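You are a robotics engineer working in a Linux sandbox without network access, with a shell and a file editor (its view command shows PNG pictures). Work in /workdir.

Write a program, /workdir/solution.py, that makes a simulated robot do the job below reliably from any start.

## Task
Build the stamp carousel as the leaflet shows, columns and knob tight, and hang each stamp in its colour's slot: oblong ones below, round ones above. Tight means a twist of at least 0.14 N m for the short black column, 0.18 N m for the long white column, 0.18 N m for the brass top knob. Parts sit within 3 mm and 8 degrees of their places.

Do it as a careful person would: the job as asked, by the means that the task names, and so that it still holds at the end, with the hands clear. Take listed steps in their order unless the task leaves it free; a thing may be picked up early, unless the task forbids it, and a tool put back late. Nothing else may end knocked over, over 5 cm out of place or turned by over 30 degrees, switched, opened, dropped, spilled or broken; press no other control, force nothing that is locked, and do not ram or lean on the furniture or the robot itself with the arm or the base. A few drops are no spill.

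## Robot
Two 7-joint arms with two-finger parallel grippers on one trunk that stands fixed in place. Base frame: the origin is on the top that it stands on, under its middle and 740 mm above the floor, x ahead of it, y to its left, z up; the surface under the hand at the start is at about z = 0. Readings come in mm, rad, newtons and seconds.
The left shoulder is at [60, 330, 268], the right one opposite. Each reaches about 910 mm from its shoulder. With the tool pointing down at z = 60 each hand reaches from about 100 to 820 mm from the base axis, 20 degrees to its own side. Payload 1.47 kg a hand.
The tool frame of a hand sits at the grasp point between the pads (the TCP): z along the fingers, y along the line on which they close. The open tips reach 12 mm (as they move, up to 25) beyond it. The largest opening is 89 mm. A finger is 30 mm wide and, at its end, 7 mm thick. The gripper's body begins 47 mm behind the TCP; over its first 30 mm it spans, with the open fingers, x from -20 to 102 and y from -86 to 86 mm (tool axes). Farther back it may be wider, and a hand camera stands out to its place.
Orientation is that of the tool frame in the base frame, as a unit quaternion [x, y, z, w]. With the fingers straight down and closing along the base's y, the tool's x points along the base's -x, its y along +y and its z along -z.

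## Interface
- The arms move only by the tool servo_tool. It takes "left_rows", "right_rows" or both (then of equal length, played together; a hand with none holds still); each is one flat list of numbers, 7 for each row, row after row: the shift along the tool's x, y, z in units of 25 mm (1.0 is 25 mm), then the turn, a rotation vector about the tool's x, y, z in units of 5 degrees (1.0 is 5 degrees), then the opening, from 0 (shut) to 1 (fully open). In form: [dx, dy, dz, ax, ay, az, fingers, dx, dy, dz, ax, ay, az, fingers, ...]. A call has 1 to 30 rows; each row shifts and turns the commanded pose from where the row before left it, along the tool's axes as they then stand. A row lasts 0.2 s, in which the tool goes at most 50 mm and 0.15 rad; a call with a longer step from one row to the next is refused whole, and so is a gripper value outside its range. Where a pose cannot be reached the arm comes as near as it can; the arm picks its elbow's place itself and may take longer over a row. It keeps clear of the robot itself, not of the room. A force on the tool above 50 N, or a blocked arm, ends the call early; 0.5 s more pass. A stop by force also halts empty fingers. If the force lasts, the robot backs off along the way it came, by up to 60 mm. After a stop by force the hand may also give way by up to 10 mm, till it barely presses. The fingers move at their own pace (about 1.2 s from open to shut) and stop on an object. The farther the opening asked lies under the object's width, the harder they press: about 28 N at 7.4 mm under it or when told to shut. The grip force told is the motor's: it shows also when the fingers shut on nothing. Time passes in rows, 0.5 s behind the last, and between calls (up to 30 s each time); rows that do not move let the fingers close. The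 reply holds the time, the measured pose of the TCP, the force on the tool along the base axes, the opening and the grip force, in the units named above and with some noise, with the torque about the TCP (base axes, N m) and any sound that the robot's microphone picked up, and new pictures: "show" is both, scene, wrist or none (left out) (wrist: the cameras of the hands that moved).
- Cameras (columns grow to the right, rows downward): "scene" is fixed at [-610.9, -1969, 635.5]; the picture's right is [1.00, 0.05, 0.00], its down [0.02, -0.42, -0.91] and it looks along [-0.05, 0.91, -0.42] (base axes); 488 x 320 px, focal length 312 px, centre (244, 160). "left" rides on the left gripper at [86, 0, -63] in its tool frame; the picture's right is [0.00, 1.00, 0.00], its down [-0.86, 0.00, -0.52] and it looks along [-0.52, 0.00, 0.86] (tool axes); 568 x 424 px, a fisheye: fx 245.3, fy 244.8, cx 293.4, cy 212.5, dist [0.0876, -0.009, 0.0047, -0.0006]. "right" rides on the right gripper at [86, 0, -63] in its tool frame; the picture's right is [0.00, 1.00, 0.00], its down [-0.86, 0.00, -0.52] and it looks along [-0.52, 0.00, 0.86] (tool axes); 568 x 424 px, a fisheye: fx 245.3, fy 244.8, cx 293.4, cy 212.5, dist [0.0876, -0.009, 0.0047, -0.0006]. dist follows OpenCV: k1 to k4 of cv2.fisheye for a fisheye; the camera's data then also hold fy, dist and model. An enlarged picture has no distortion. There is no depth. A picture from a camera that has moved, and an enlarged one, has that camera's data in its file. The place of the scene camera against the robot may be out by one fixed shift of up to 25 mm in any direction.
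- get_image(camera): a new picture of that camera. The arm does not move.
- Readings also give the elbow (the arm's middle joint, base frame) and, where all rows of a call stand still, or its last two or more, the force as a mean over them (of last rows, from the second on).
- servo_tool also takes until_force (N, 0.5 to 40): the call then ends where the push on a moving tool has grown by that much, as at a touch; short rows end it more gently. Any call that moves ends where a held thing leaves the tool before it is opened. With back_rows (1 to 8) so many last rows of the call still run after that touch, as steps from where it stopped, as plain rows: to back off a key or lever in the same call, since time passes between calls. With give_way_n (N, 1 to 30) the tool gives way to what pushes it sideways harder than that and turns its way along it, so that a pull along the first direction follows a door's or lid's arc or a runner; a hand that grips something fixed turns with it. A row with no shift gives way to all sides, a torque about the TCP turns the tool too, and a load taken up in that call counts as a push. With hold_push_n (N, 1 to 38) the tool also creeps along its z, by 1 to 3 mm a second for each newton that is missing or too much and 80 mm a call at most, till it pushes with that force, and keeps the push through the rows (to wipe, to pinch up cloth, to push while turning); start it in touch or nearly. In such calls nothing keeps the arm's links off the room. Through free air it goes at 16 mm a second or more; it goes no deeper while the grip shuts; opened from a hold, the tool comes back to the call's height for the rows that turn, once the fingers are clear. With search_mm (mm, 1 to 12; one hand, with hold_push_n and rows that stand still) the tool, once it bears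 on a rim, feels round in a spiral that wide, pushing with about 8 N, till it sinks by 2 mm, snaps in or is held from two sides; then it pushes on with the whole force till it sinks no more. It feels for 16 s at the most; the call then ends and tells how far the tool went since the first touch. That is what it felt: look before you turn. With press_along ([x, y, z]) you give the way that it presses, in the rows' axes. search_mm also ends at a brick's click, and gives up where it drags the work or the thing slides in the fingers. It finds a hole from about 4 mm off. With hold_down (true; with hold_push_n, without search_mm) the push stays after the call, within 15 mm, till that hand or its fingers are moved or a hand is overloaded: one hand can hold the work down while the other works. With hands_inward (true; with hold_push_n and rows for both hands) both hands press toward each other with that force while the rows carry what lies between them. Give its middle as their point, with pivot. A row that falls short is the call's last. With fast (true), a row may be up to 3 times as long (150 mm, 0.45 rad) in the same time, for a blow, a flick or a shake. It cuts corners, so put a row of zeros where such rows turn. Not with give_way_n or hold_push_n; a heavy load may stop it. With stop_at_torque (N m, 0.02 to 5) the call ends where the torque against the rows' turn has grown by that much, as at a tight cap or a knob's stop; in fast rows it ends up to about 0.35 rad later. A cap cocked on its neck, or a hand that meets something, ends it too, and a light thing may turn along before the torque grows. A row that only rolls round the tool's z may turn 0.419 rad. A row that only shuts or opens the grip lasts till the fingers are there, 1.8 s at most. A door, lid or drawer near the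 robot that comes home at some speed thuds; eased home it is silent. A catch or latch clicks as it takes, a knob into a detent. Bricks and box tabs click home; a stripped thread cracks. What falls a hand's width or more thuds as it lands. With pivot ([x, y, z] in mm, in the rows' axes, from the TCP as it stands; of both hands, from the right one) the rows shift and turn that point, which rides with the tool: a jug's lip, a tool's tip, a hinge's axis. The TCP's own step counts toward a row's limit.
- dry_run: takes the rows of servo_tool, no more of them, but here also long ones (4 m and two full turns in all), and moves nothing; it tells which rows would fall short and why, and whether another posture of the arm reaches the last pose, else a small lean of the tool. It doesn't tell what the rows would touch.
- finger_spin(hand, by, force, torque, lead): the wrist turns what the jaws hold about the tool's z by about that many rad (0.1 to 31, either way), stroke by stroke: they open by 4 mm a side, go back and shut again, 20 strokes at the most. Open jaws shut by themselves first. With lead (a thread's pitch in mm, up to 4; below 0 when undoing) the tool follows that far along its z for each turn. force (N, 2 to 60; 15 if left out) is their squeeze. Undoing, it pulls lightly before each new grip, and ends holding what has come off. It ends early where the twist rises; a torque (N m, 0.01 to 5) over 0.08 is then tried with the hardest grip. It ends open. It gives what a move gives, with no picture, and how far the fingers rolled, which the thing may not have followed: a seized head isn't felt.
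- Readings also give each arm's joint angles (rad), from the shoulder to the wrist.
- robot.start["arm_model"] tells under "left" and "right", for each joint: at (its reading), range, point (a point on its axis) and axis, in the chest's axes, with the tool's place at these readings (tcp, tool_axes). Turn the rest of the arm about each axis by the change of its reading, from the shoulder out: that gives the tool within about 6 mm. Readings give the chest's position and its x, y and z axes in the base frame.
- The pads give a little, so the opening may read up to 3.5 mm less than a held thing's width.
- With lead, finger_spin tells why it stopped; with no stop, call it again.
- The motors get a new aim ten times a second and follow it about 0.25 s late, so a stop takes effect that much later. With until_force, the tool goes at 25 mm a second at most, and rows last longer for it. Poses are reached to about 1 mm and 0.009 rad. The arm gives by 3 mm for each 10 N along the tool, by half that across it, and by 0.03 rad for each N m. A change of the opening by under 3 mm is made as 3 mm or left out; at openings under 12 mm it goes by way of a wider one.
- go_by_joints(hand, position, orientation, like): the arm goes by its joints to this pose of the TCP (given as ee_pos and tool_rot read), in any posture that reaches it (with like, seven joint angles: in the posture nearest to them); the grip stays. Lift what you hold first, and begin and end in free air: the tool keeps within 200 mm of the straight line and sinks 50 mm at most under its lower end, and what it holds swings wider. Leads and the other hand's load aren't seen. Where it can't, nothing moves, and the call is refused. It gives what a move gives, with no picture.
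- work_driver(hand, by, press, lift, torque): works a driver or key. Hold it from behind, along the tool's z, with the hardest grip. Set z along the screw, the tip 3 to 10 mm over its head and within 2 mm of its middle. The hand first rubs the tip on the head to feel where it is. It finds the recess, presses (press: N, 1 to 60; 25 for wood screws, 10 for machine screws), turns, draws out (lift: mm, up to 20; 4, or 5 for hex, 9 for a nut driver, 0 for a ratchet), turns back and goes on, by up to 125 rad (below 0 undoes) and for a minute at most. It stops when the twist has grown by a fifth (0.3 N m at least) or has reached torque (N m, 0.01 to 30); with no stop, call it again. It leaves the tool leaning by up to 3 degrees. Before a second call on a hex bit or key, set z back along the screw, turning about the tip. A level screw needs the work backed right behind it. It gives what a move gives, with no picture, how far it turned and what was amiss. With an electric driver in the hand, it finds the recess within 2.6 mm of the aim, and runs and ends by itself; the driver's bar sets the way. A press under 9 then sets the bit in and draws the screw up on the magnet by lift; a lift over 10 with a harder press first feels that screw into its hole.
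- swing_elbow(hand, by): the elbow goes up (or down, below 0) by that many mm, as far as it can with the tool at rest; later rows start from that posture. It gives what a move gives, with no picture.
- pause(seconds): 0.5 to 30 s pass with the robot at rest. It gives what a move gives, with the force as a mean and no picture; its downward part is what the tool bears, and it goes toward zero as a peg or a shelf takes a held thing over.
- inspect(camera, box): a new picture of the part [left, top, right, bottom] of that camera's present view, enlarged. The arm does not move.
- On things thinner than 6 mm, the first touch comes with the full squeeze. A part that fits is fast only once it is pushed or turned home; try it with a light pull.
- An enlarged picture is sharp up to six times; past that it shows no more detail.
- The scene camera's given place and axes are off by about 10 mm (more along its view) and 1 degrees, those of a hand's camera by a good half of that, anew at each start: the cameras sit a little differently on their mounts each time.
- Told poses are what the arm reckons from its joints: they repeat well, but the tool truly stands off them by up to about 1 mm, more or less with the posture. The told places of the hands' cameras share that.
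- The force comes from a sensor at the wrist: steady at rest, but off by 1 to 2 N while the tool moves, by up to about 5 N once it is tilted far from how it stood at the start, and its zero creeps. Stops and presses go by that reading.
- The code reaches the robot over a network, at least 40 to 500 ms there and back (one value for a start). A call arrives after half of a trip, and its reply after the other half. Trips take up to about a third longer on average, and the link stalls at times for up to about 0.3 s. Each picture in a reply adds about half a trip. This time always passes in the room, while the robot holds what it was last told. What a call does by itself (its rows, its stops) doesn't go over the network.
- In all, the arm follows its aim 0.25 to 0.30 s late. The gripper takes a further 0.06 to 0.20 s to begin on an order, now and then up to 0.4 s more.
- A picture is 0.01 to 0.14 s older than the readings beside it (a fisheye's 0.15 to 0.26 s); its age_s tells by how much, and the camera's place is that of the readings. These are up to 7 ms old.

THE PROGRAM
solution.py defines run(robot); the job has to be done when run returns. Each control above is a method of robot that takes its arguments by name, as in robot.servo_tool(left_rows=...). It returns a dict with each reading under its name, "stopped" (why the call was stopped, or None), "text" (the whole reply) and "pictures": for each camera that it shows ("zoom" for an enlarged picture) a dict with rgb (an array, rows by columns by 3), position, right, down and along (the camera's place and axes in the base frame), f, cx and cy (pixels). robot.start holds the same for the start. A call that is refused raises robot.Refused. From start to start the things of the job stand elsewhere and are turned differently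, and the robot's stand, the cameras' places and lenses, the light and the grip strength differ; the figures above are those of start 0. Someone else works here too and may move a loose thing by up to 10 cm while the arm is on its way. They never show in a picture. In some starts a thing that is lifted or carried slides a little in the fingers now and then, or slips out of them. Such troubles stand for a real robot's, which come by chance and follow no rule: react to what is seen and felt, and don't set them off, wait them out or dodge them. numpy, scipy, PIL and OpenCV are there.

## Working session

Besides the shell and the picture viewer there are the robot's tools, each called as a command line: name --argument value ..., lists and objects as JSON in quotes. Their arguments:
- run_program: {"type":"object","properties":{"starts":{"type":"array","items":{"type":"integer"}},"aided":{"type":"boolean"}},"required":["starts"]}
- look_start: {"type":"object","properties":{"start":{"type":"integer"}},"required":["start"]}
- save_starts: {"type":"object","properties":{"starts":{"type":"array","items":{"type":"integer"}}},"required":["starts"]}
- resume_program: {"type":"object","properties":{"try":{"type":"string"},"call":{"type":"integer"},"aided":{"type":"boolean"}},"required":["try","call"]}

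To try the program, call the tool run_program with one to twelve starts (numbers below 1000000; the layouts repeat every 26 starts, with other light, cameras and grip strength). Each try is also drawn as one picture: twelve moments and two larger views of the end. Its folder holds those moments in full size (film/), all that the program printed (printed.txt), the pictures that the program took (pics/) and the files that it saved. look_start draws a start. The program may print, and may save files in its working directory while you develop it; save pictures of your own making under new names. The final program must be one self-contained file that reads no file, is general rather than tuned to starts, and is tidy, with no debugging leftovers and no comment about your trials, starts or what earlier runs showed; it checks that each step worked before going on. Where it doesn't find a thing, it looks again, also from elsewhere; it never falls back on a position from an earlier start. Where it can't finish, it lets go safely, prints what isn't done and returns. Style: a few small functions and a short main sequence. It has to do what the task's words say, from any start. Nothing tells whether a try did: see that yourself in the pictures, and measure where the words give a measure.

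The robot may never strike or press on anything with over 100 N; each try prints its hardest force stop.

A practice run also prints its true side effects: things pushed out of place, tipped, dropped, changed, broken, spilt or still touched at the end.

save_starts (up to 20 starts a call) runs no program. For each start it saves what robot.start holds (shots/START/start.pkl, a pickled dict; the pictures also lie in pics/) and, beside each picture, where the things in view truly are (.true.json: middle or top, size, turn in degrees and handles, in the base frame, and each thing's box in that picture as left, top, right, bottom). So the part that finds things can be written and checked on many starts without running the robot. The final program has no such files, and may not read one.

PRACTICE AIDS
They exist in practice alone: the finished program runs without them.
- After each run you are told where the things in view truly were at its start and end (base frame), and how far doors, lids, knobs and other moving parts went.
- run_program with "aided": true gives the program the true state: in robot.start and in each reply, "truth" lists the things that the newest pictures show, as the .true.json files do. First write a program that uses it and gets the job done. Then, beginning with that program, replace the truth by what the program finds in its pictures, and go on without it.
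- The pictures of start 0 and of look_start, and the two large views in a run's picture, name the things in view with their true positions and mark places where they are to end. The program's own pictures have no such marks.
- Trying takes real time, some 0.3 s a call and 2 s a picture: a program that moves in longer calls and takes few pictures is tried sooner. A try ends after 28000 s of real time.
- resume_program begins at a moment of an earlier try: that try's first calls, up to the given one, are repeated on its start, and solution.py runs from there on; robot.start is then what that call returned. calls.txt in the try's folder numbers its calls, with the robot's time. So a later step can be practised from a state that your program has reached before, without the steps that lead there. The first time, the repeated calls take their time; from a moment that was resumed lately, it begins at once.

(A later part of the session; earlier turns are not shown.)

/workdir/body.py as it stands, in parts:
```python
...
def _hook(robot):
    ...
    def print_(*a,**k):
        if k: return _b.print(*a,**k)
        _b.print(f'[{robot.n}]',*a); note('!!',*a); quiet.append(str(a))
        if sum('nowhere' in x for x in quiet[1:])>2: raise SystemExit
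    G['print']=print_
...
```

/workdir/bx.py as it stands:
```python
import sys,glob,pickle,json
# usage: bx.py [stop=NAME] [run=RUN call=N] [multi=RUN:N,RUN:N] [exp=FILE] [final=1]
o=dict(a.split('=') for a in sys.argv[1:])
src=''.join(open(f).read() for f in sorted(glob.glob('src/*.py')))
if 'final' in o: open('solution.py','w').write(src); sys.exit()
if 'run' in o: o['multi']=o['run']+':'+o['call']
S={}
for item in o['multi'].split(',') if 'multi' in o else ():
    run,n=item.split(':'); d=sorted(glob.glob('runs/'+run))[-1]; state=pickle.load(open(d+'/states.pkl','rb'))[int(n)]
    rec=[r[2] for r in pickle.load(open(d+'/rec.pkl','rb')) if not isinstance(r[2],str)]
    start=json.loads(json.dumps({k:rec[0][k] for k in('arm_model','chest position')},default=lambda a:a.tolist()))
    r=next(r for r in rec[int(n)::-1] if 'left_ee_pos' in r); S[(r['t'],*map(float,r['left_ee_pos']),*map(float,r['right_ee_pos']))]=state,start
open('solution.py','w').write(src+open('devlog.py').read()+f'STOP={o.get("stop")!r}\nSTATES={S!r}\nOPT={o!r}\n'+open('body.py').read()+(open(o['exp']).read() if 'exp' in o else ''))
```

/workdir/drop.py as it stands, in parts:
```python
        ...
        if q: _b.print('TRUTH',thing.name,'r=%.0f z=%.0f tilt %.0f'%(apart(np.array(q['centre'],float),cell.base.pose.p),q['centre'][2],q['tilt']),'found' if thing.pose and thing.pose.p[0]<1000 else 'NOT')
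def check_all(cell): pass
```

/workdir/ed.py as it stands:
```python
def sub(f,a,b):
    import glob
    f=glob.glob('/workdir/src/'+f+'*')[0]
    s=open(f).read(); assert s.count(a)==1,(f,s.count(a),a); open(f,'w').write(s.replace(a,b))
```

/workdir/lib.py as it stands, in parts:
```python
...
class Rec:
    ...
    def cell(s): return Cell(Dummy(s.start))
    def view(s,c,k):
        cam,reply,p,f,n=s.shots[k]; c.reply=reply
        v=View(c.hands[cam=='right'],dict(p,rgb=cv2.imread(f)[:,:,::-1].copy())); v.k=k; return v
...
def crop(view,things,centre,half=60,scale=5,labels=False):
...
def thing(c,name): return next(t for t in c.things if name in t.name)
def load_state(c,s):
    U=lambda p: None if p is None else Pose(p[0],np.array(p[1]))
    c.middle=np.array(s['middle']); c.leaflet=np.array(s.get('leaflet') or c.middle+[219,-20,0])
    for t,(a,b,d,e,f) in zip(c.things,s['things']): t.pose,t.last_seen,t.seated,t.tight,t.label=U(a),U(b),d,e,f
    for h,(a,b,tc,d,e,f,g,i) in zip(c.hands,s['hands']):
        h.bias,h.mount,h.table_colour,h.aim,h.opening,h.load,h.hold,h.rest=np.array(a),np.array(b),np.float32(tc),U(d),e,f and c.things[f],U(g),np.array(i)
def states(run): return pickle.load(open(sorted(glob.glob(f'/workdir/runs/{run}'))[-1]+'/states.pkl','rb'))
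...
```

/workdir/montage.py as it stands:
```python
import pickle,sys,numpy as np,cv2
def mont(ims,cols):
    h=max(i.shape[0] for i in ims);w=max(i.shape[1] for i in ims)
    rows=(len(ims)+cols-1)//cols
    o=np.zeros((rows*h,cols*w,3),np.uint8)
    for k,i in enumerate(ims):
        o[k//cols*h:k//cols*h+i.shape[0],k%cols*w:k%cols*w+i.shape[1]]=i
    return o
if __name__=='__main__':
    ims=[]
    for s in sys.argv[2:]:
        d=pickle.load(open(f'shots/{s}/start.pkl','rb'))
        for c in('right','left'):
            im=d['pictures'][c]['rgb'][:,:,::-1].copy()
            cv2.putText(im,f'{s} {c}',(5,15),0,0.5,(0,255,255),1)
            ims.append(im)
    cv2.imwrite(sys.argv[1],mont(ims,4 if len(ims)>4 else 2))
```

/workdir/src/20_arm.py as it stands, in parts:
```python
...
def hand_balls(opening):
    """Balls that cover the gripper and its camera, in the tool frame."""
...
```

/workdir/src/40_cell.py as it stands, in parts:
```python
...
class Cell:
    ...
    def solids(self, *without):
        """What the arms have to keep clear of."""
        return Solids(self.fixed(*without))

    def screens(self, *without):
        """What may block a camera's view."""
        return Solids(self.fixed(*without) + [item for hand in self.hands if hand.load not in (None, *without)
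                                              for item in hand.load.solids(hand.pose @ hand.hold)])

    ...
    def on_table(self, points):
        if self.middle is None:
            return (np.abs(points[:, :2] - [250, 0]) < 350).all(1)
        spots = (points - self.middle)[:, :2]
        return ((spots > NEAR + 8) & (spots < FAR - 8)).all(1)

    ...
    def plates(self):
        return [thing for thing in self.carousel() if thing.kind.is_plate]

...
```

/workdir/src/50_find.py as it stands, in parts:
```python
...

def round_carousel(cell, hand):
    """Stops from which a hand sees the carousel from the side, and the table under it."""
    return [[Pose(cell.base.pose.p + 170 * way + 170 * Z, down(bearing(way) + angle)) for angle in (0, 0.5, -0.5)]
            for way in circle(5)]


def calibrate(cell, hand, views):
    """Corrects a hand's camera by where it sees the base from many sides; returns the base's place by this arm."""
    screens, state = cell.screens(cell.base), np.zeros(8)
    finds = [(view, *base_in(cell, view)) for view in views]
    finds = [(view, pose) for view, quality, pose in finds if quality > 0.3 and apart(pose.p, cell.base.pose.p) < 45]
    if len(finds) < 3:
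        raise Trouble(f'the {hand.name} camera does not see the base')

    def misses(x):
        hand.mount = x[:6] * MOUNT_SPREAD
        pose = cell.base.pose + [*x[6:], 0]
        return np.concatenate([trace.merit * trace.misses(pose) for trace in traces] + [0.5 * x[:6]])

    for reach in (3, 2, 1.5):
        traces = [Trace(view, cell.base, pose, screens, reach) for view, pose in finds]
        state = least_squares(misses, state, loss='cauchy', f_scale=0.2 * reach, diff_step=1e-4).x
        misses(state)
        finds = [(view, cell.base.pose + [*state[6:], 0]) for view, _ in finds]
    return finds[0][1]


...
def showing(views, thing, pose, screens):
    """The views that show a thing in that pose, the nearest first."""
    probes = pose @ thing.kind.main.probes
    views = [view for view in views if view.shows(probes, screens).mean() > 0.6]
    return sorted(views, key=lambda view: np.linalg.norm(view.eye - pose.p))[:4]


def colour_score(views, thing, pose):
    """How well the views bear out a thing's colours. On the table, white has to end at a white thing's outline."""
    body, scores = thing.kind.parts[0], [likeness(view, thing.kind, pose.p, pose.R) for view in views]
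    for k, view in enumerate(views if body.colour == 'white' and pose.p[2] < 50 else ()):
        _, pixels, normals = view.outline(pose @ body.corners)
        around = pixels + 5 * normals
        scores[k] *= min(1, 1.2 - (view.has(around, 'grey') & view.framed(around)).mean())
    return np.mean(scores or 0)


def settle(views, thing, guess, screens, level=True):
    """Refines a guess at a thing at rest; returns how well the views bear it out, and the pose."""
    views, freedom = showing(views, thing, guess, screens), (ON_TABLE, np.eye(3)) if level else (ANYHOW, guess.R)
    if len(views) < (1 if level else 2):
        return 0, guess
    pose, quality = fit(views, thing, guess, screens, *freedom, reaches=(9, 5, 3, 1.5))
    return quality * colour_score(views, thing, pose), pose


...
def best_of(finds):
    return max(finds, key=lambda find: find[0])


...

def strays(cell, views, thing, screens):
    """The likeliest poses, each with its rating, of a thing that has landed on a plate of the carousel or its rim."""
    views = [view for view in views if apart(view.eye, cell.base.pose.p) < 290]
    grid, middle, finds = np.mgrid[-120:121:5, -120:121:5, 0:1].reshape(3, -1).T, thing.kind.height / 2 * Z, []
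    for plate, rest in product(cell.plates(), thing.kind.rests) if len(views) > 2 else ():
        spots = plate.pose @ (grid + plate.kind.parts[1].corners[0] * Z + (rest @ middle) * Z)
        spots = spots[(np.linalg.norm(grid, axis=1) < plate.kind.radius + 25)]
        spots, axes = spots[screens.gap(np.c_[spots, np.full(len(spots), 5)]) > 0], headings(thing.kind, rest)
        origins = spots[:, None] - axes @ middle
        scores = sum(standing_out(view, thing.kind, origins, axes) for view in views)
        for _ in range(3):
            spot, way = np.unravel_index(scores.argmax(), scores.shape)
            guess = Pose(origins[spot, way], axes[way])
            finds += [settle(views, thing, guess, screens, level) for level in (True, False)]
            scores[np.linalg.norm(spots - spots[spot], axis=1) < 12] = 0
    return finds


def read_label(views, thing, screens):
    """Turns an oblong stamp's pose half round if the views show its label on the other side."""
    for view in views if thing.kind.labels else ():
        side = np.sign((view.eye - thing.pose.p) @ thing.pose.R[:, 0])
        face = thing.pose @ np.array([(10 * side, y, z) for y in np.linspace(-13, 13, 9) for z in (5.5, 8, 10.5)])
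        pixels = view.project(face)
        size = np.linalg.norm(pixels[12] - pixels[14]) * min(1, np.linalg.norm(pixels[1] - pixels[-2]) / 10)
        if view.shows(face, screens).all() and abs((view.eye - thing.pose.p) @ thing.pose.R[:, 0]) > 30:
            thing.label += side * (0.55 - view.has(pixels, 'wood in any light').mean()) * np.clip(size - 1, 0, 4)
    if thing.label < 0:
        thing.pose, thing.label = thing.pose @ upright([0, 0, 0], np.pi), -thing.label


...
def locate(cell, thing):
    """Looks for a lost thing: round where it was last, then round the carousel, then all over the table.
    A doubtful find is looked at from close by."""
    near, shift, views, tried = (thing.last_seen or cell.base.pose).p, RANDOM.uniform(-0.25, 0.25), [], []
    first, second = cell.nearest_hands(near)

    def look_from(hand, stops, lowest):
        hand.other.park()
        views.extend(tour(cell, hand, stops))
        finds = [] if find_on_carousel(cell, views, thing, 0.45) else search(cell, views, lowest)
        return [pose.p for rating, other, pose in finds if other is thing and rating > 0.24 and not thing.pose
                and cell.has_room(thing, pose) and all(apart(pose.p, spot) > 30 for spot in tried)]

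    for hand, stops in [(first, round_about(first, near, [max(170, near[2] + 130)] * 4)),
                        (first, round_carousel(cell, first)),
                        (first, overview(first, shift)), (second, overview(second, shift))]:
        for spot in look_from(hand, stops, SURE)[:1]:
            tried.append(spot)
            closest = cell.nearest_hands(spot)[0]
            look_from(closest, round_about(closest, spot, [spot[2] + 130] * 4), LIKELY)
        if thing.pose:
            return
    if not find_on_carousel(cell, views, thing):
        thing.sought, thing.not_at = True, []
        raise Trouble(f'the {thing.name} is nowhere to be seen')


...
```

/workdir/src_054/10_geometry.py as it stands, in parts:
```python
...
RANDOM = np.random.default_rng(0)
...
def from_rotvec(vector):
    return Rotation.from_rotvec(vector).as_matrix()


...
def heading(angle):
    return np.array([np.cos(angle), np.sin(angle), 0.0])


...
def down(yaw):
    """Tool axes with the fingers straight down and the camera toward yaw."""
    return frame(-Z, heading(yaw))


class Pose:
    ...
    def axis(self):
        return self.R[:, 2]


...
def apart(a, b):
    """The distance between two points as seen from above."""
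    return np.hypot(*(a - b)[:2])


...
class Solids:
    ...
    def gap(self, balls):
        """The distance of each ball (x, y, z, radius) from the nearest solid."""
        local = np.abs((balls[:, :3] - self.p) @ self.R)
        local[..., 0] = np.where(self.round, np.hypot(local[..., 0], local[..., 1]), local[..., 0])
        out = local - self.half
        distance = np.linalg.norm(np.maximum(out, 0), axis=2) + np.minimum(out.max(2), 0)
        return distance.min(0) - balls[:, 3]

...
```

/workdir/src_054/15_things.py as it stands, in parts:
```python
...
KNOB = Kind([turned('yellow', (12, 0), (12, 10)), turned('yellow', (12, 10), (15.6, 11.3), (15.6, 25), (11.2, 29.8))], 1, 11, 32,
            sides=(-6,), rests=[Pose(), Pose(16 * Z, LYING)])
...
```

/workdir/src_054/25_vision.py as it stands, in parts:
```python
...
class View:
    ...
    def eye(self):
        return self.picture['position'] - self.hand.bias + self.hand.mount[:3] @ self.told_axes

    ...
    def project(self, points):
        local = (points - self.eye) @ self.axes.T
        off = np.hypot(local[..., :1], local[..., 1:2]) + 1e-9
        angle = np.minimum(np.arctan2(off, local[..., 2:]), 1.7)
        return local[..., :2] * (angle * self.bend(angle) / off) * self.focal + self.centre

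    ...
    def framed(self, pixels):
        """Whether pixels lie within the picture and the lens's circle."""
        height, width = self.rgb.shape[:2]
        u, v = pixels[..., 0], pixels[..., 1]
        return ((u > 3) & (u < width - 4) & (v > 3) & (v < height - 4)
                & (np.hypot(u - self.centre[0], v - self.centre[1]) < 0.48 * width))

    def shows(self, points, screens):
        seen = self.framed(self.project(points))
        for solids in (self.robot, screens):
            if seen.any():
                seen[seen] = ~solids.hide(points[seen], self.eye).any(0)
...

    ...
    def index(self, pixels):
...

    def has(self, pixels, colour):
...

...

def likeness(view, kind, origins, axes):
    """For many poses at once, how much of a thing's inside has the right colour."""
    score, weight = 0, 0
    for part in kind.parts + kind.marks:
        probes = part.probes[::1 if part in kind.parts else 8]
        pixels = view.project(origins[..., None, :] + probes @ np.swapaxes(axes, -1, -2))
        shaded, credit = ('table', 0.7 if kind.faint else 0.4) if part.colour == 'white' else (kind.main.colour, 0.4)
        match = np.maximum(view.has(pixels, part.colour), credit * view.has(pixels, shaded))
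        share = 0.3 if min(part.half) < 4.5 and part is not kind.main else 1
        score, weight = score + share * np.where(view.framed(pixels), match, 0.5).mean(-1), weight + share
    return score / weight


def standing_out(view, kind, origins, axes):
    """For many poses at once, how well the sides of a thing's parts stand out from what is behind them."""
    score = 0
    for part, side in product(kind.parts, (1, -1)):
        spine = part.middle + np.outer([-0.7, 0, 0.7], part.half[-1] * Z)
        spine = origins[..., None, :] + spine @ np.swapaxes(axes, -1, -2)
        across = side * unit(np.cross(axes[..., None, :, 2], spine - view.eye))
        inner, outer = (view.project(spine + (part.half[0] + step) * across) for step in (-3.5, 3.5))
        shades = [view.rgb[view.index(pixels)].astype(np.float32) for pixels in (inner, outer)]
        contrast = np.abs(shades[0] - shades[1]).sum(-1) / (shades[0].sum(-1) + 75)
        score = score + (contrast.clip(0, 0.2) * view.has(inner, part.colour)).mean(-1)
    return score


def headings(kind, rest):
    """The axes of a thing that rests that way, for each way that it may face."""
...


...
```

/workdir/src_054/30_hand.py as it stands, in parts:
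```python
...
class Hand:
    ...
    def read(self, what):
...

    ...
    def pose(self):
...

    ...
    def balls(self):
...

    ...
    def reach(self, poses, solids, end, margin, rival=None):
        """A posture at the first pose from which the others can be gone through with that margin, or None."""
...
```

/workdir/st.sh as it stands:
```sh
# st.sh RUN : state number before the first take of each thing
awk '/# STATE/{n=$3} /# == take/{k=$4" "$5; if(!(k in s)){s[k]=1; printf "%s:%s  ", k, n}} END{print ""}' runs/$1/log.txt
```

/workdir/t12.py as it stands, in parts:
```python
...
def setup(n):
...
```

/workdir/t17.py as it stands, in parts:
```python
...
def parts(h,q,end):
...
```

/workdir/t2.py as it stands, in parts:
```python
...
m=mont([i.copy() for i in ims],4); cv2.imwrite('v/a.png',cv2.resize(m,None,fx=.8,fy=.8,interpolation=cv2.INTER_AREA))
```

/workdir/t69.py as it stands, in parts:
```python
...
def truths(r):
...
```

```bash
cd /workdir; cat > t96.py <<'EOF'
from lib import *
r=Rec('054_start273'); S=states('054_start273'); c=r.cell(); load_state(c,S[388])
vs=[r.view(c,k) for k in range(len(r.shots)) if 388<r.shots[k][4]<=429]
for v in vs: print(v.k,v.hand.name,v.eye-c.base.pose.p)
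print(c.base.pose.p)
ims=[v.rgb[:,:,::-1] for v in vs[3:9]]
while len(ims)<6: ims.append(ims[0]*0)
cv2.imwrite('v/a.png',np.vstack([np.hstack(ims[:3]),np.hstack(ims[3:6])]))
EOF
python3 t96.py; for s in 262 266 278 279 280 281 283 284; do echo -n "$s "; sh st.sh 054_start$s | cut -c1-400; done
```

```text
78 right [  2.7 -46.1 253.1]
79 right [107.5  -1.4 253.7]
80 right [ 153.9 -106.7  253.3]
81 right [  48.8 -152.3  253.3]
82 right [-124.8  -71.6  231.9]
83 right [-28.8  -7.7 231. ]
84 right [  34.5 -103.5  232.2]
85 right [ -61.  -167.1  231.7]
86 right [243.5  35.1 232.8]
87 right [ 82.5 236.5 232.7]
88 right [-199.4  149.6  233.3]
89 right [-217.8 -106.5  232.9]
90 right [  74.5 -239.6  233.1]
[314.3 -90.    0. ]
262 short black:57  blue oblong:112  brass knob:129  blue round:156  large disc:173  long white:197  red oblong:268  orange oblong:292  yellow oblong:315  green oblong:341  teal oblong:367  purple oblong:418  black oblong:445  small disc:471  red round:543  white round:568  green round:592  yellow round:616  black round:666  
266 short black:61  long white:120  red oblong:139  large disc:156  orange oblong:302  yellow oblong:325  green oblong:403  teal oblong:429  blue oblong:497  purple oblong:522  black oblong:549  small disc:575  brass knob:623  red round:668  white round:692  green round:715  yellow round:739  blue round:788  black round:816  
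278 short black:56  orange oblong:110  brass knob:127  purple oblong:144  large disc:161  long white:185  red oblong:240  yellow oblong:288  green oblong:311  teal oblong:348  blue oblong:372  black oblong:424  small disc:451  red round:520  white round:544  green round:570  yellow round:595  blue round:620  black round:646  
279 short black:60  brass knob:116  black oblong:136  large disc:153  long white:177  red oblong:229  orange oblong:253  yellow oblong:286  green oblong:311  teal oblong:338  blue oblong:362  purple oblong:387  small disc:437  red round:505  white round:529  green round:552  yellow round:576  blue round:601  black round:628  
280 short black:57  brass knob:114  blue round:133  large disc:150  long white:174  red oblong:260  orange oblong:283  yellow oblong:306  green oblong:334  teal oblong:359  blue oblong:384  purple oblong:409  black oblong:437  small disc:464  red round:536  white round:560  green round:620  yellow round:645  black round:695  
281 short black:72  blue oblong:127  large disc:144  long white:168  red oblong:221  orange oblong:245  yellow oblong:268  green oblong:316  teal oblong:359  purple oblong:410  black oblong:449  small disc:473  brass knob:497  red round:540  white round:564  green round:589  yellow round:613  blue round:638  black round:664  
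283 short black:57  brass knob:111  large disc:130  long white:154  red oblong:223  orange oblong:246  yellow oblong:307  green oblong:343  teal oblong:367  blue oblong:393  purple oblong:418  black oblong:455  small disc:478  red round:547  white round:571  green round:596  yellow round:621  blue round:646  black round:672  
284 short black:62  brass knob:114  red round:123  large disc:141  long white:167  red oblong:245  orange oblong:268  yellow oblong:294  green oblong:319  teal oblong:342  blue oblong:368  purple oblong:393  black oblong:422  small disc:446  white round:545  green round:572  yellow round:597  blue round:625  black round:651  
```

View /workdir/v/a.png

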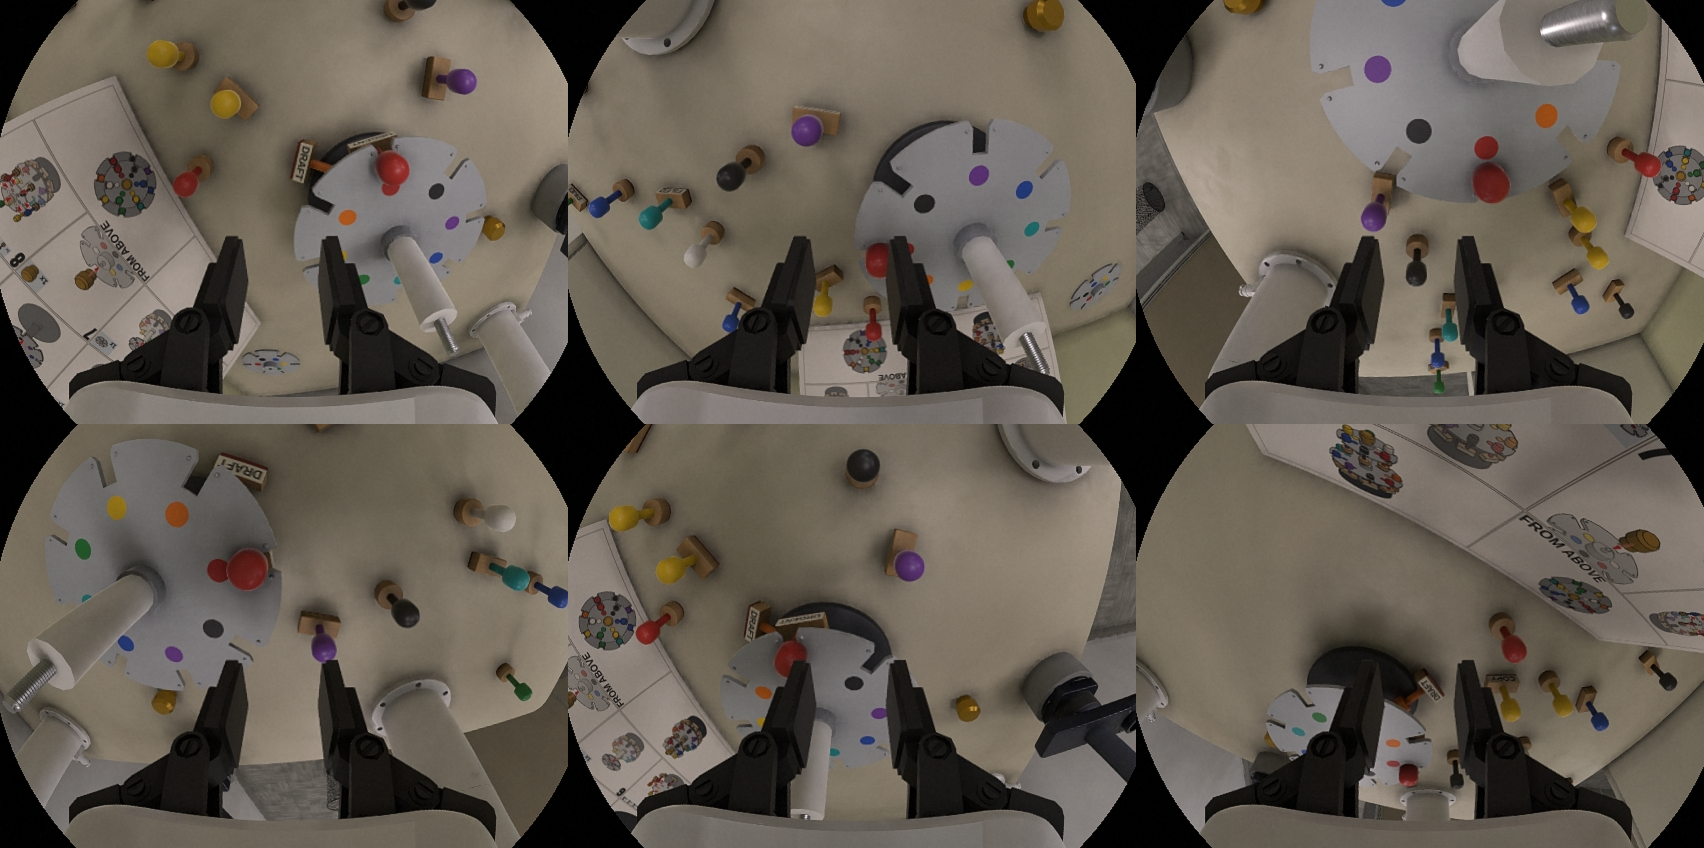

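```bash
cd /workdir; timeout 500 python3 t93.py
```

```text
402 4 [(0, 0), (0, 0), (0, 0), (0, 0), (0, 0), (0, 0)]
  best [ 375.  -174.7   17. ] [-0.5  0.9  0. ] [0. 0. 1.] colour 0.0 [np.float64(0.0), np.float64(0.0), np.float64(0.5), np.float64(0.0)]
  strays [(np.float64(0.27), [340.0, -142.0, 22.0]), (np.float64(0.2), [359.0, -145.0, 30.0]), (np.float64(0.19), [356.0, -146.0, 28.0]), (np.float64(0.18), [338.0, -141.0, 28.0]), (np.float64(0.12), [370.0, -160.0, 43.0])] near [(0, [355.0, -140.0, 22.0], [-0.7, 0.7, 0.0]), (0, [355.0, -140.0, 22.0], [-0.7, 0.7, 0.0]), (np.float64(0.09), [371.0, -155.0, 22.0], [0.9, -0.5, 0.0]), (np.float64(0.11), [370.0, -154.0, 18.0], [0.9, -0.5, 0.0]), (np.float64(0.27), [340.0, -142.0, 22.0], [1.0, 0.2, 0.0]), (0, [339.0, -140.0, 22.0], [1.0, 0.3, 0.0]), (np.float64(0.18), [338.0, -141.0, 28.0], [0.9, 0.3, -0.2]), (0, [339.0, -140.0, 28.0], [0.8, 0.5, -0.2]), (np.float64(0.19), [356.0, -146.0, 28.0], [1.0, -0.1, -0.2]), (np.float64(0.2), [359.0, -145.0, 30.0], [0.9, -0.1, -0.5]), (0, [369.0, -135.0, 28.0], [-0.3, 0.9, -0.2]), (0, [369.0, -135.0, 28.0], [-0.3, 0.9, -0.2])]
429 13 [(np.float64(0.15), 2), (np.float64(0.17), 2), (np.float64(0.31), 2), (np.float64(0.32), 2), (np.float64(0.32), 2), (np.float64(0.35), 2)]
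  best [ 383.5 -160.1    7.2] [-0.8  0.5  0.4] [ 0.3 -0.2  0.9] colour 0.67 [np.float64(0.0), np.float64(0.0), np.float64(0.2), np.float64(0.0), np.float64(0.0), np.float64(0.0), np.float64(0.0), np.float64(0.0), np.float64(0.5), np.float64(0.0), np.float64(0.0), np.float64(0.0), np.float64(1.0)]
  strays [(np.float64(0.29), [344.0, -134.0, 19.0]), (np.float64(0.26), [345.0, -141.0, 25.0]), (np.float64(0.25), [344.0, -134.0, 22.0]), (np.float64(0.23), [347.0, -143.0, 28.0]), (np.float64(0.18), [359.0, -152.0, 29.0])] near [(np.float64(0.13), [352.0, -146.0, 22.0], [1.0, -0.0, 0.0]), (np.float64(0.13), [352.0, -146.0, 20.0], [1.0, -0.0, -0.0]), (np.float64(0.25), [344.0, -134.0, 22.0], [0.9, -0.4, 0.0]), (np.float64(0.29), [344.0, -134.0, 19.0], [0.9, -0.4, -0.1]), (np.float64(0.16), [362.0, -152.0, 22.0], [-0.8, 0.6, 0.0]), (np.float64(0.15), [363.0, -153.0, 22.0], [-0.8, 0.6, -0.0]), (np.float64(0.23), [347.0, -143.0, 28.0], [1.0, 0.1, -0.2]), (np.float64(0.26), [345.0, -141.0, 25.0], [1.0, 0.1, -0.3]), (np.float64(0.16), [358.0, -151.0, 28.0], [0.9, -0.4, -0.2]), (np.float64(0.18), [359.0, -152.0, 29.0], [0.8, -0.3, -0.5])]
460 23 [(np.float64(0.13), 4), (np.float64(0.15), 3), (np.float64(0.23), 4), (np.float64(0.29), 3), (np.float64(0.28), 4), (np.float64(0.29), 4)]
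  best [ 383.5 -160.5    7.5] [-0.8  0.5  0.3] [ 0.3 -0.2  0.9] colour 0.57 [np.float64(0.0), np.float64(0.0), np.float64(0.2), np.float64(0.0), np.float64(0.0), np.float64(0.0), np.float64(0.0), np.float64(0.0), np.float64(0.5), np.float64(0.0), np.float64(0.0), np.float64(0.0), np.float64(1.0), np.float64(0.0), np.float64(0.0), np.float64(0.0), np.float64(0.0), np.float64(0.0), np.float64(0.3), np.float64(0.0), np.float64(0.0), np.float64(0.7), np.float64(0.0)]
  strays [(np.float64(0.33), [331.0, -138.0, 27.0]), (np.float64(0.33), [348.0, -133.0, 23.0]), (np.float64(0.27), [333.0, -140.0, 28.0]), (np.float64(0.26), [348.0, -129.0, 22.0]), (np.float64(0.22), [346.0, -145.0, 30.0])] near [(np.float64(0.12), [357.0, -147.0, 22.0], [1.0, -0.0, 0.0]), (np.float64(0.12), [357.0, -147.0, 21.0], [1.0, -0.1, -0.1]), (np.float64(0.22), [345.0, -143.0, 22.0], [1.0, -0.0, 0.0]), (np.float64(0.22), [346.0, -145.0, 30.0], [1.0, -0.0, -0.2]), (np.float64(0.26), [348.0, -129.0, 22.0], [0.8, -0.6, 0.0]), (np.float64(0.33), [348.0, -133.0, 23.0], [0.8, -0.6, -0.1]), (np.float64(0.2), [354.0, -142.0, 28.0], [-0.8, 0.6, -0.2]), (0, [350.0, -140.0, 28.0], [-0.8, 0.5, -0.2]), (np.float64(0.11), [355.0, -149.0, 28.0], [0.9, 0.3, -0.2]), (np.float64(0.1), [356.0, -151.0, 31.0], [0.8, 0.4, -0.5])]
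```

View /workdir/v/a.png

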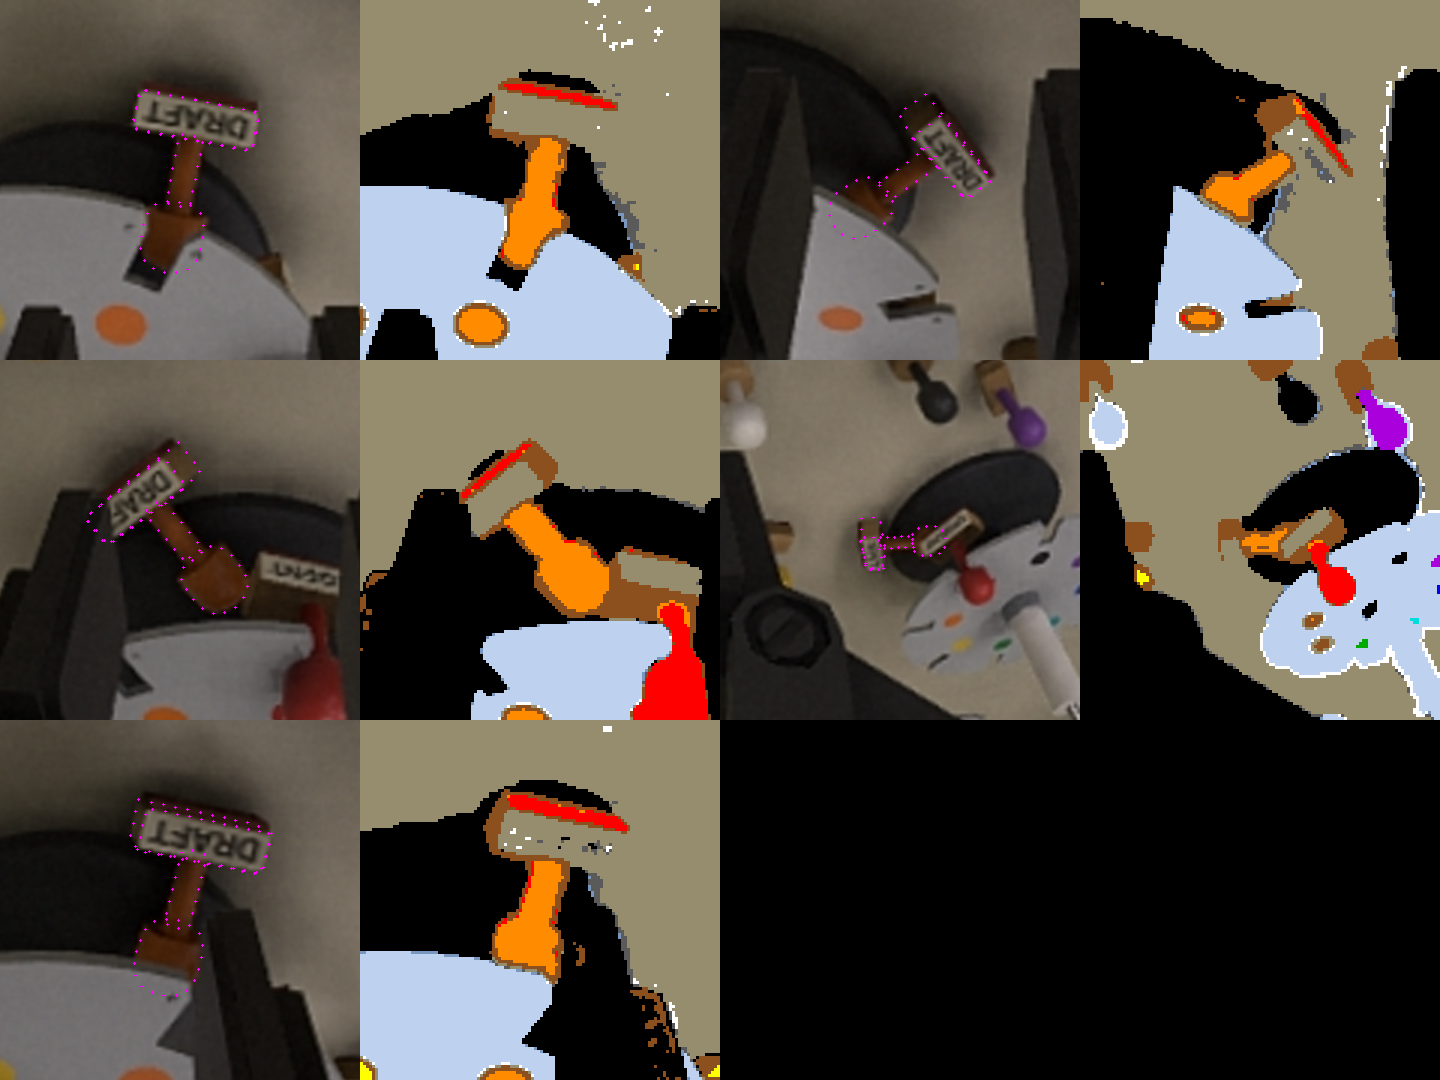

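```bash
cd /workdir; cp -r src src_056; cat >> ed.py <<'EOF'
def cut(f,a,b,new):
    import glob
    f=glob.glob('/workdir/src/'+f+'*')[0]; s=open(f).read(); i=s.index(a); j=s.index(b,i) if b else len(s); open(f,'w').write(s[:i]+new+s[j:])
EOF
cat > /tmp/e4.py <<'EOF'
from ed import sub,cut
cut('25','def likeness(','def standing_out(','''def likeness(view, kind, origins, axes, screens=None, stride=1):
    """For many poses at once, how much of a thing's inside has the right colour; what is out of sight counts half."""
    score, weight = 0, 0
    for part in kind.parts + kind.marks:
        points = origins[..., None, :] + part.probes[::8 if part in kind.marks else stride] @ np.swapaxes(axes, -1, -2)
        pixels = view.project(points)
        shaded, credit = ('table', 0.7 if kind.faint else 0.4) if part.colour == 'white' else (kind.main.colour, 0.4)
        match = np.maximum(view.has(pixels, part.colour), credit * view.has(pixels, shaded))
        if kind.labels and part is kind.parts[0]:  # a label that faces up has the table's colour in the shade
            match = np.maximum(match, 0.7 * view.has(pixels, 'paper') * (axes[..., 2, :1] > 0.7))
        seen = view.shows(points, screens) if screens else view.framed(pixels)
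        share = 0.3 if min(part.half) < 4.5 and part is not kind.main else 1
        score, weight = score + share * np.where(seen, match, 0.5).mean(-1), weight + share
    return score / weight


''')
sub('50','''    probes = pose @ thing.kind.main.probes
    views = [view for view in views if view.shows(probes, screens).mean() > 0.6]
''','''    probes = pose @ np.vstack([part.probes for part in thing.kind.parts])
    views = [view for view in views if view.shows(probes, screens).mean() > 0.55]
''')
sub('50','''def colour_score(views, thing, pose):''','''def colour_score(views, thing, pose, screens=None):''')
sub('50','likeness(view, thing.kind, pose.p, pose.R) for','likeness(view, thing.kind, pose.p, pose.R, screens) for')
sub('50','return quality * colour_score(views, thing, pose), pose','return quality * colour_score(views, thing, pose, screens), pose')
cut('50','def strays(','def read_label(','''def on_plates(cell, views, kind, screens):
    """Guesses, by its edges, at a thing that has landed flat on a plate of the carousel or on its rim."""
    grid, middle = np.mgrid[-120:121:5, -120:121:5, 0:1].reshape(3, -1).T, kind.height / 2 * Z
    for plate, rest in product(cell.plates(), kind.rests):
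        spots = plate.pose @ (grid + plate.kind.parts[1].corners[0] * Z + (rest @ middle) * Z)
        spots = spots[(np.linalg.norm(grid, axis=1) < plate.kind.radius + 25)]
        spots, axes = spots[screens.gap(np.c_[spots, np.full(len(spots), 5)]) > 0], headings(kind, rest)
        origins = spots[:, None] - axes @ middle
        scores = sum(standing_out(view, kind, origins, axes) for view in views)
        for _ in range(3):
            spot, way = np.unravel_index(scores.argmax(), scores.shape)
            yield Pose(origins[spot, way], axes[way])
            scores[np.linalg.norm(spots - spots[spot], axis=1) < 12] = 0


def spots_of_colour(views, around, colour, screens):
    """The points in the space round a spot on the table that the views best agree to have that colour."""
    points = around * [1, 1, 0] + np.mgrid[-140:141:5, -140:141:5, 5:226:5].reshape(3, -1).T
    hits = np.array([view.has(view.project(points), colour) for view in views])
    points, hits = points[hits.sum(0) > 1], hits[:, hits.sum(0) > 1]
    votes = sum(view.shows(points, screens) * (2 * hit - 1) for view, hit in zip(views, hits))
    return points[np.argsort(-votes)[:50]]


def aslant(views, kind, part, middles, screens):
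    """A guess at a thing in any attitude, bred from poses that have that part near one of the middles."""
    axes = np.tile(np.eye(3), (len(middles), 1, 1))
    for shift, spin in (2, 9), (2, 0.7), (2, 0.3), (1, 0.12):
        middles, axes = np.repeat(middles, 30, 0), np.repeat(axes, 30, 0)
        middles, axes = RANDOM.normal(middles, shift), from_rotvec(RANDOM.normal(0, spin, middles.shape)) @ axes
        origins = middles - axes @ part.middle
        centres = (origins[:, None] + kind.balls[:, :3] @ np.swapaxes(axes, 1, 2)).reshape(-1, 3)
        room = np.minimum(screens.gap(np.c_[centres, 0 * centres[:, 0]]), centres[:, 2])
        room = (room.reshape(len(axes), -1) - kind.balls[:, 3]).min(1)
        scores = np.mean([likeness(view, kind, origins, axes, screens, 3) + standing_out(view, kind, origins, axes) / 4
                          for view in views], 0)
        best = np.argsort(0.01 * (np.abs(room) - 3).clip(0) - scores)[:50]
        middles, axes = middles[best], axes[best]
    return Pose(origins[best[0]], axes[0])


def strays(cell, views, thing, screens):
    """The likeliest poses, each with its rating, of a thing that has fallen onto or against something."""
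    kind, base, last, finds = thing.kind, cell.base.pose.p, thing.last_seen.p, []
    for around in [base, last] if apart(base, last) > 130 else [base]:
        near = [view for view in views if apart(view.eye, around) < 320]
        if len(near) > 2:
            poses = list(on_plates(cell, near, kind, screens)) if around is base else []
            for part in {kind.main, kind.parts[0]}:
                middles = spots_of_colour(near, around, part.colour, screens)
                poses += [aslant(near, kind, part, middles, screens)] if len(middles) else []
            finds += [settle(near, thing, pose, screens, level) for pose in poses for level in (True, False)]
    return finds


''')
EOF
PYTHONPATH=. python3 /tmp/e4.py; cat t69.py | head -20; cat > t97.py <<'EOF'
# t97.py RUN:state[:end] ... : the new guesses on the views of a locate
from lib import *
from t69 import truths
import sys
def locates(run):
    L=open(Rec(run).dir+'/log.txt').read().split('\n'); st=None
    for i,l in enumerate(L):
        if l.startswith('# STATE'): st=int(l.split()[2])
        if l.startswith('# == locate'): yield st,next((int(x.split()[2]) for x in L[i:] if x.startswith('# STATE')),10**6),l[12:]
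def case(a):
    run,st,*end=a.split(':'); r=Rec(run); T=truths(r); S=states(run); st,nxt,name=next(l for l in locates(run) if l[0]==int(st))
    c=r.cell(); load_state(c,S[st]); t=thing(c,name); vs=[r.view(c,k) for k in range(len(r.shots)) if st<r.shots[k][4]<=nxt][:int(end[0]) if end else None]
    return c,t,vs,next((T[k][name] for k in sorted(T) if st<k<=nxt and name in T[k]),None)
fmt=lambda t,q,p:'%.2f %s %.0f |'%(q,(p@(t.kind.height/2*Z)).round(),np.degrees(np.arccos(p.axis[2].clip(-1,1))))
if __name__=='__main__':
  ims=[]
  for a in sys.argv[1:]:
    c,t,vs,tr=case(a); sc=c.screens(); near=[v for v in vs if apart(v.eye,c.base.pose.p)<320]
    print(a,t.name,len(near),'views; truth',tr and (tr['centre'],tr['tilt'],round(apart(np.array(tr['centre']),c.base.pose.p)))); F=[]
    for part in {t.kind.main,t.kind.parts[0]}:
        t0=time.process_time(); m=spots_of_colour(near,c.base.pose.p,part.colour,sc)
        if len(m):
            g=aslant(near,t.kind,part,m,sc); f=[settle(near,t,g,sc,l) for l in (True,False)]; F+=f
            print('   %-14s %.0fs'%(part.colour,time.process_time()-t0),m[:1],fmt(t,0,g),*[fmt(t,*x) for x in f])
    p=best_of(F)[1]; m=np.array(tr['centre'],float) if tr else p@(t.kind.height/2*Z)
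    for v in (sorted(vs,key=lambda v:np.linalg.norm(v.eye-m)-1000*v.shows(m[None],sc)[0])*4)[:4]: ims.append(crop(v,[(t,p)],m,50,3))
  cv2.imwrite('v/a.png',np.vstack([np.hstack(ims[k:k+4]) for k in range(0,len(ims),4)]))
EOF
timeout 570 python3 t97.py 054_start273:388:13 054_start273:388:4 048_start87:305 049_start93:1023 050_start97:88 050_start98:95
```

```text
# hung stamps: fit against truth
from lib import *
import sys
def truths(r):
    n=0; out={}
    for name,args,rep in r.rec[1:]:
        if isinstance(rep,str): continue
        n+=1; t=rep.get('truth'); t=t['things'] if isinstance(t,dict) else t or []
        if rep['pictures']: out[n]={q['name'].replace('slotted ',''):q for q in t}
    return out
if __name__=='__main__':
  rows=[]
  for d in sorted(glob.glob('runs/04[0-2]*')):
    run=d[5:]; T=truths(Rec(run))
    for n,caller,t,a,b,q,vf,c in fits(run):
        if caller in('find_on_carousel','<listcomp>','check_target') and t.hangs and b.p[2]>30 and T:
            m=max(k for k in T if k<=n); tr=T[m].get(t.name); D=next((T[k][t.support.name] for k in sorted(T,key=lambda k:abs(k-m)) if t.support.name in T[k]),None)
            tr=tr or next((T[k][t.name] for k in sorted(T) if k>m and t.name in T[k]),None)
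            if not D or not tr or tr['tilt']>45: continue
            v=vf(); shown=v.shows(b@t.kind.parts[0].probes,c.screens(t)).mean()
054_start273:388:13 orange oblong stamp 13 views; truth None
   orange         19s [[ 354.3 -130.    90. ]] 0.00 [ 358. -146.   20.] 67 | 0.40 [ 357. -146.   20.] 67 | 0.44 [ 357. -145.   19.] 69 |
   wood or paper  31s [[ 344.3 -150.   100. ]] 0.00 [ 356. -125.   85.] 136 | 0.00 [ 356. -125.   85.] 136 | 0.00 [ 356. -125.   85.] 136 |
054_start273:388:4 orange oblong stamp 4 views; truth None
   orange         7s [[ 349.3 -125.    90. ]] 0.00 [ 351. -128.   83.] 162 | 0.00 [ 351. -128.   83.] 162 | 0.00 [ 351. -128.   83.] 162 |
   wood or paper  9s [[329.3 -10.   90. ]] 0.00 [ 291. -120.   71.] 175 | 0.00 [ 291. -120.   71.] 175 | 0.00 [ 291. -120.   71.] 175 |
048_start87:305 green round stamp 14 views; truth ([394.0, 156.0, 123.0], 0, 88)
   wood           18s [[438.4  90.7  15. ]] 0.00 [396. 154. 120.] 3 | 0.60 [394. 154. 120.] 3 | 0.68 [394. 154. 122.] 0 |
   green          16s [[338.4 125.7 180. ]] 0.00 [393. 154. 124.] 2 | 0.66 [394. 154. 124.] 2 | 0.70 [394. 154. 122.] 0 |
049_start93:1023 black round stamp 13 views; truth ([241.0, -29.0, 123.0], 0, 86)
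   black          29s [[242.  -37.9 135. ]] 0.00 [240. -28. 122.] 1 | 0.70 [239. -29. 122.] 1 | 0.71 [239. -29. 122.] 1 |
   wood           18s [[237.  -32.9  90. ]] 0.00 [240. -28. 124.] 3 | 0.58 [239. -29. 124.] 3 | 0.71 [239. -29. 122.] 1 |
050_start97:88 short black column 8 views; truth ([304.0, 95.0, 58.0], 4, 35)
   black          15s [[258.6  68.5  15. ]] 0.00 [318. 103.  46.] 29 | 0.31 [319. 104.  46.] 29 | 0.33 [318. 104.  49.] 34 |
050_start98:95 short black column 4 views; truth ([325.0, 170.0, 28.0], 102, 59)
   black          6s [[308.6 161.2  40. ]] 0.00 [308. 147.  44.] 148 | 0.41 [309. 146.  44.] 148 | 0.39 [309. 147.  46.] 146 |
```

```bash
cd /workdir; cat > /tmp/e5.py <<'EOF'
from ed import sub,cut
cut('50','def spots_of_colour(','def aslant(','''def spots_for(views, part, around, screens):
    """The free points in the space round a spot that the views best agree to have the colour of that part."""
    points = around * [1, 1, 0] + np.mgrid[-140:141:5, -140:141:5, 5:226:5].reshape(3, -1).T
    hits = np.array([view.has(view.project(points), 'wood' if 'wood' in part.colour else part.colour) for view in views])
    points, hits = points[hits.sum(0) > 1], hits[:, hits.sum(0) > 1]
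    votes = sum(view.shows(points, screens) * (2 * hit - 1) for view, hit in zip(views, hits))
    points = points[np.argsort(-votes)[:2000]]
    return points[screens.gap(np.c_[points, np.full(len(points), min(part.half) - 3)]) > 0][:50]


''')
sub('50','''        near = [view for view in views if apart(view.eye, around) < 320]
''','''        near = [view for view in views if apart(view.eye, around) < 320 and view.eye[2] < 350][-14:]
''')
sub('50','''            for part in {kind.main, kind.parts[0]}:
                middles = spots_of_colour(near, around, part.colour, screens)
''','''            for part in (kind.main, kind.parts[0]) if thing.hangs else (kind.main,) if kind is KNOB else ():
                middles = spots_for(near, part, around, screens)
''')
cut('50','def round_carousel(','def calibrate(','''def round_carousel(cell):
    """Stops from which a hand sees the carousel from the side, past its fingers, and the table under it."""
    return [[Pose(cell.base.pose.p + radius * heading(angle) + height * Z, down(angle + aside))
             for radius, height in ((220, 115), (170, 115), (170, 170)) for aside in (0.9, -0.9, 0)]
            for angle in np.radians(range(30, 360, 60))]


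''')
sub('50','''                        (first, round_carousel(cell, first)),
''','''                        (first, round_carousel(cell)), (second, round_carousel(cell)),
''')
sub('70','round_carousel(cell, hand)','round_carousel(cell)')
EOF
PYTHONPATH=. python3 /tmp/e5.py; sed -i 's/m=spots_of_colour(near,c.base.pose.p,part.colour,sc)/m=spots_for(near,part,c.base.pose.p,sc)/' t97.py; timeout 280 python3 t97.py 054_start273:388:13 048_start87:639 & 
cat > t98.py <<'EOF'
from t12 import *
for n in map(int,sys.argv[1:]):
  for stage in (5,20):
    m,c=setup(n)
    for t in c.things[1:stage]: t.pose=t.place; t.seated=t.tight=True
    o=[]
    for h in c.hands:
        o.append(h.name[0]+':'+''.join(next((str(k) for k,p in enumerate(ps) if c.on_table(p.p[None]) and h.reach([p],c.solids(),hand_balls(31),25) is not None),'-') for ps in round_carousel(c)))
    print(n,stage,*o,end=' | ')
  print()
EOF
timeout 280 python3 t98.py 0 3 5 6 11 13 22; wait
```

```text
0 5 l:30-004 r:33-004 | 0 20 l:30-004 r:33-004 | 
3 5 l:306003 r:30-003 | 3 20 l:306003 r:30-003 | 
5 5 l:3---03 r:----03 | 5 20 l:3---03 r:----03 | 
6 5 l:303103 r:302003 | 6 20 l:303103 r:302003 | 
11 5 l:30-003 r:3--003 | 11 20 l:30-003 r:3--003 | 
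13 5 l:301-03 r:301503 | 13 20 l:301-03 r:301503 | 
22 5 l:306204 r:30-204 | 22 20 l:306204 r:30-204 | 
054_start273:388:13 orange oblong stamp 13 views; truth None
   wood or paper  21s [[ 409.3 -225.    20. ]] 0.00 [ 355. -145.   20.] 78 | 0.31 [ 359. -146.   20.] 78 | 0.42 [ 357. -145.   19.] 68 |
   orange         21s [[ 364.3 -150.    20. ]] 0.00 [ 355. -145.   16.] 76 | 0.36 [ 358. -145.   16.] 76 | 0.44 [ 357. -145.   19.] 69 |
048_start87:639 black round stamp 14 views; truth ([245.0, 70.0, 123.0], 0, 84)
   black          30s [[243.4  60.7 140. ]] 0.00 [246.  70. 123.] 1 | 0.64 [246.  69. 123.] 1 | 0.67 [246.  69. 122.] 0 |
   wood           19s [[428.4  95.7  20. ]] 0.00 [244.  68. 123.] 4 | 0.45 [246.  69. 123.] 4 | 0.68 [246.  69. 122.] 0 |
```

```bash
cd /workdir; python3 - <<'EOF'
s=open('drop.py').read()
s=s.replace('def check_all(cell): pass\n','''_see_to=see_to
def see_to(cell,thing):
    if not _see_to(cell,thing) and thing.hangs:
        _b.print('GAVE UP',thing.name); thing.pose=Pose([2000,0,0]); thing.seated=True
    return thing.seated
''')
open('drop.py','w').write(s)
EOF
tail -3 drop.py; sed -i "s/>2: raise SystemExit/>5: raise SystemExit/" body.py; python3 bx.py multi=054_start262:268,054_start279:229,054_start284:245,054_start266:302 exp=drop.py drop=oblong,round times=1
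```

```text
    if not _see_to(cell,thing) and thing.hangs:
        _b.print('GAVE UP',thing.name); thing.pose=Pose([2000,0,0]); thing.seated=True
    return thing.seated
```

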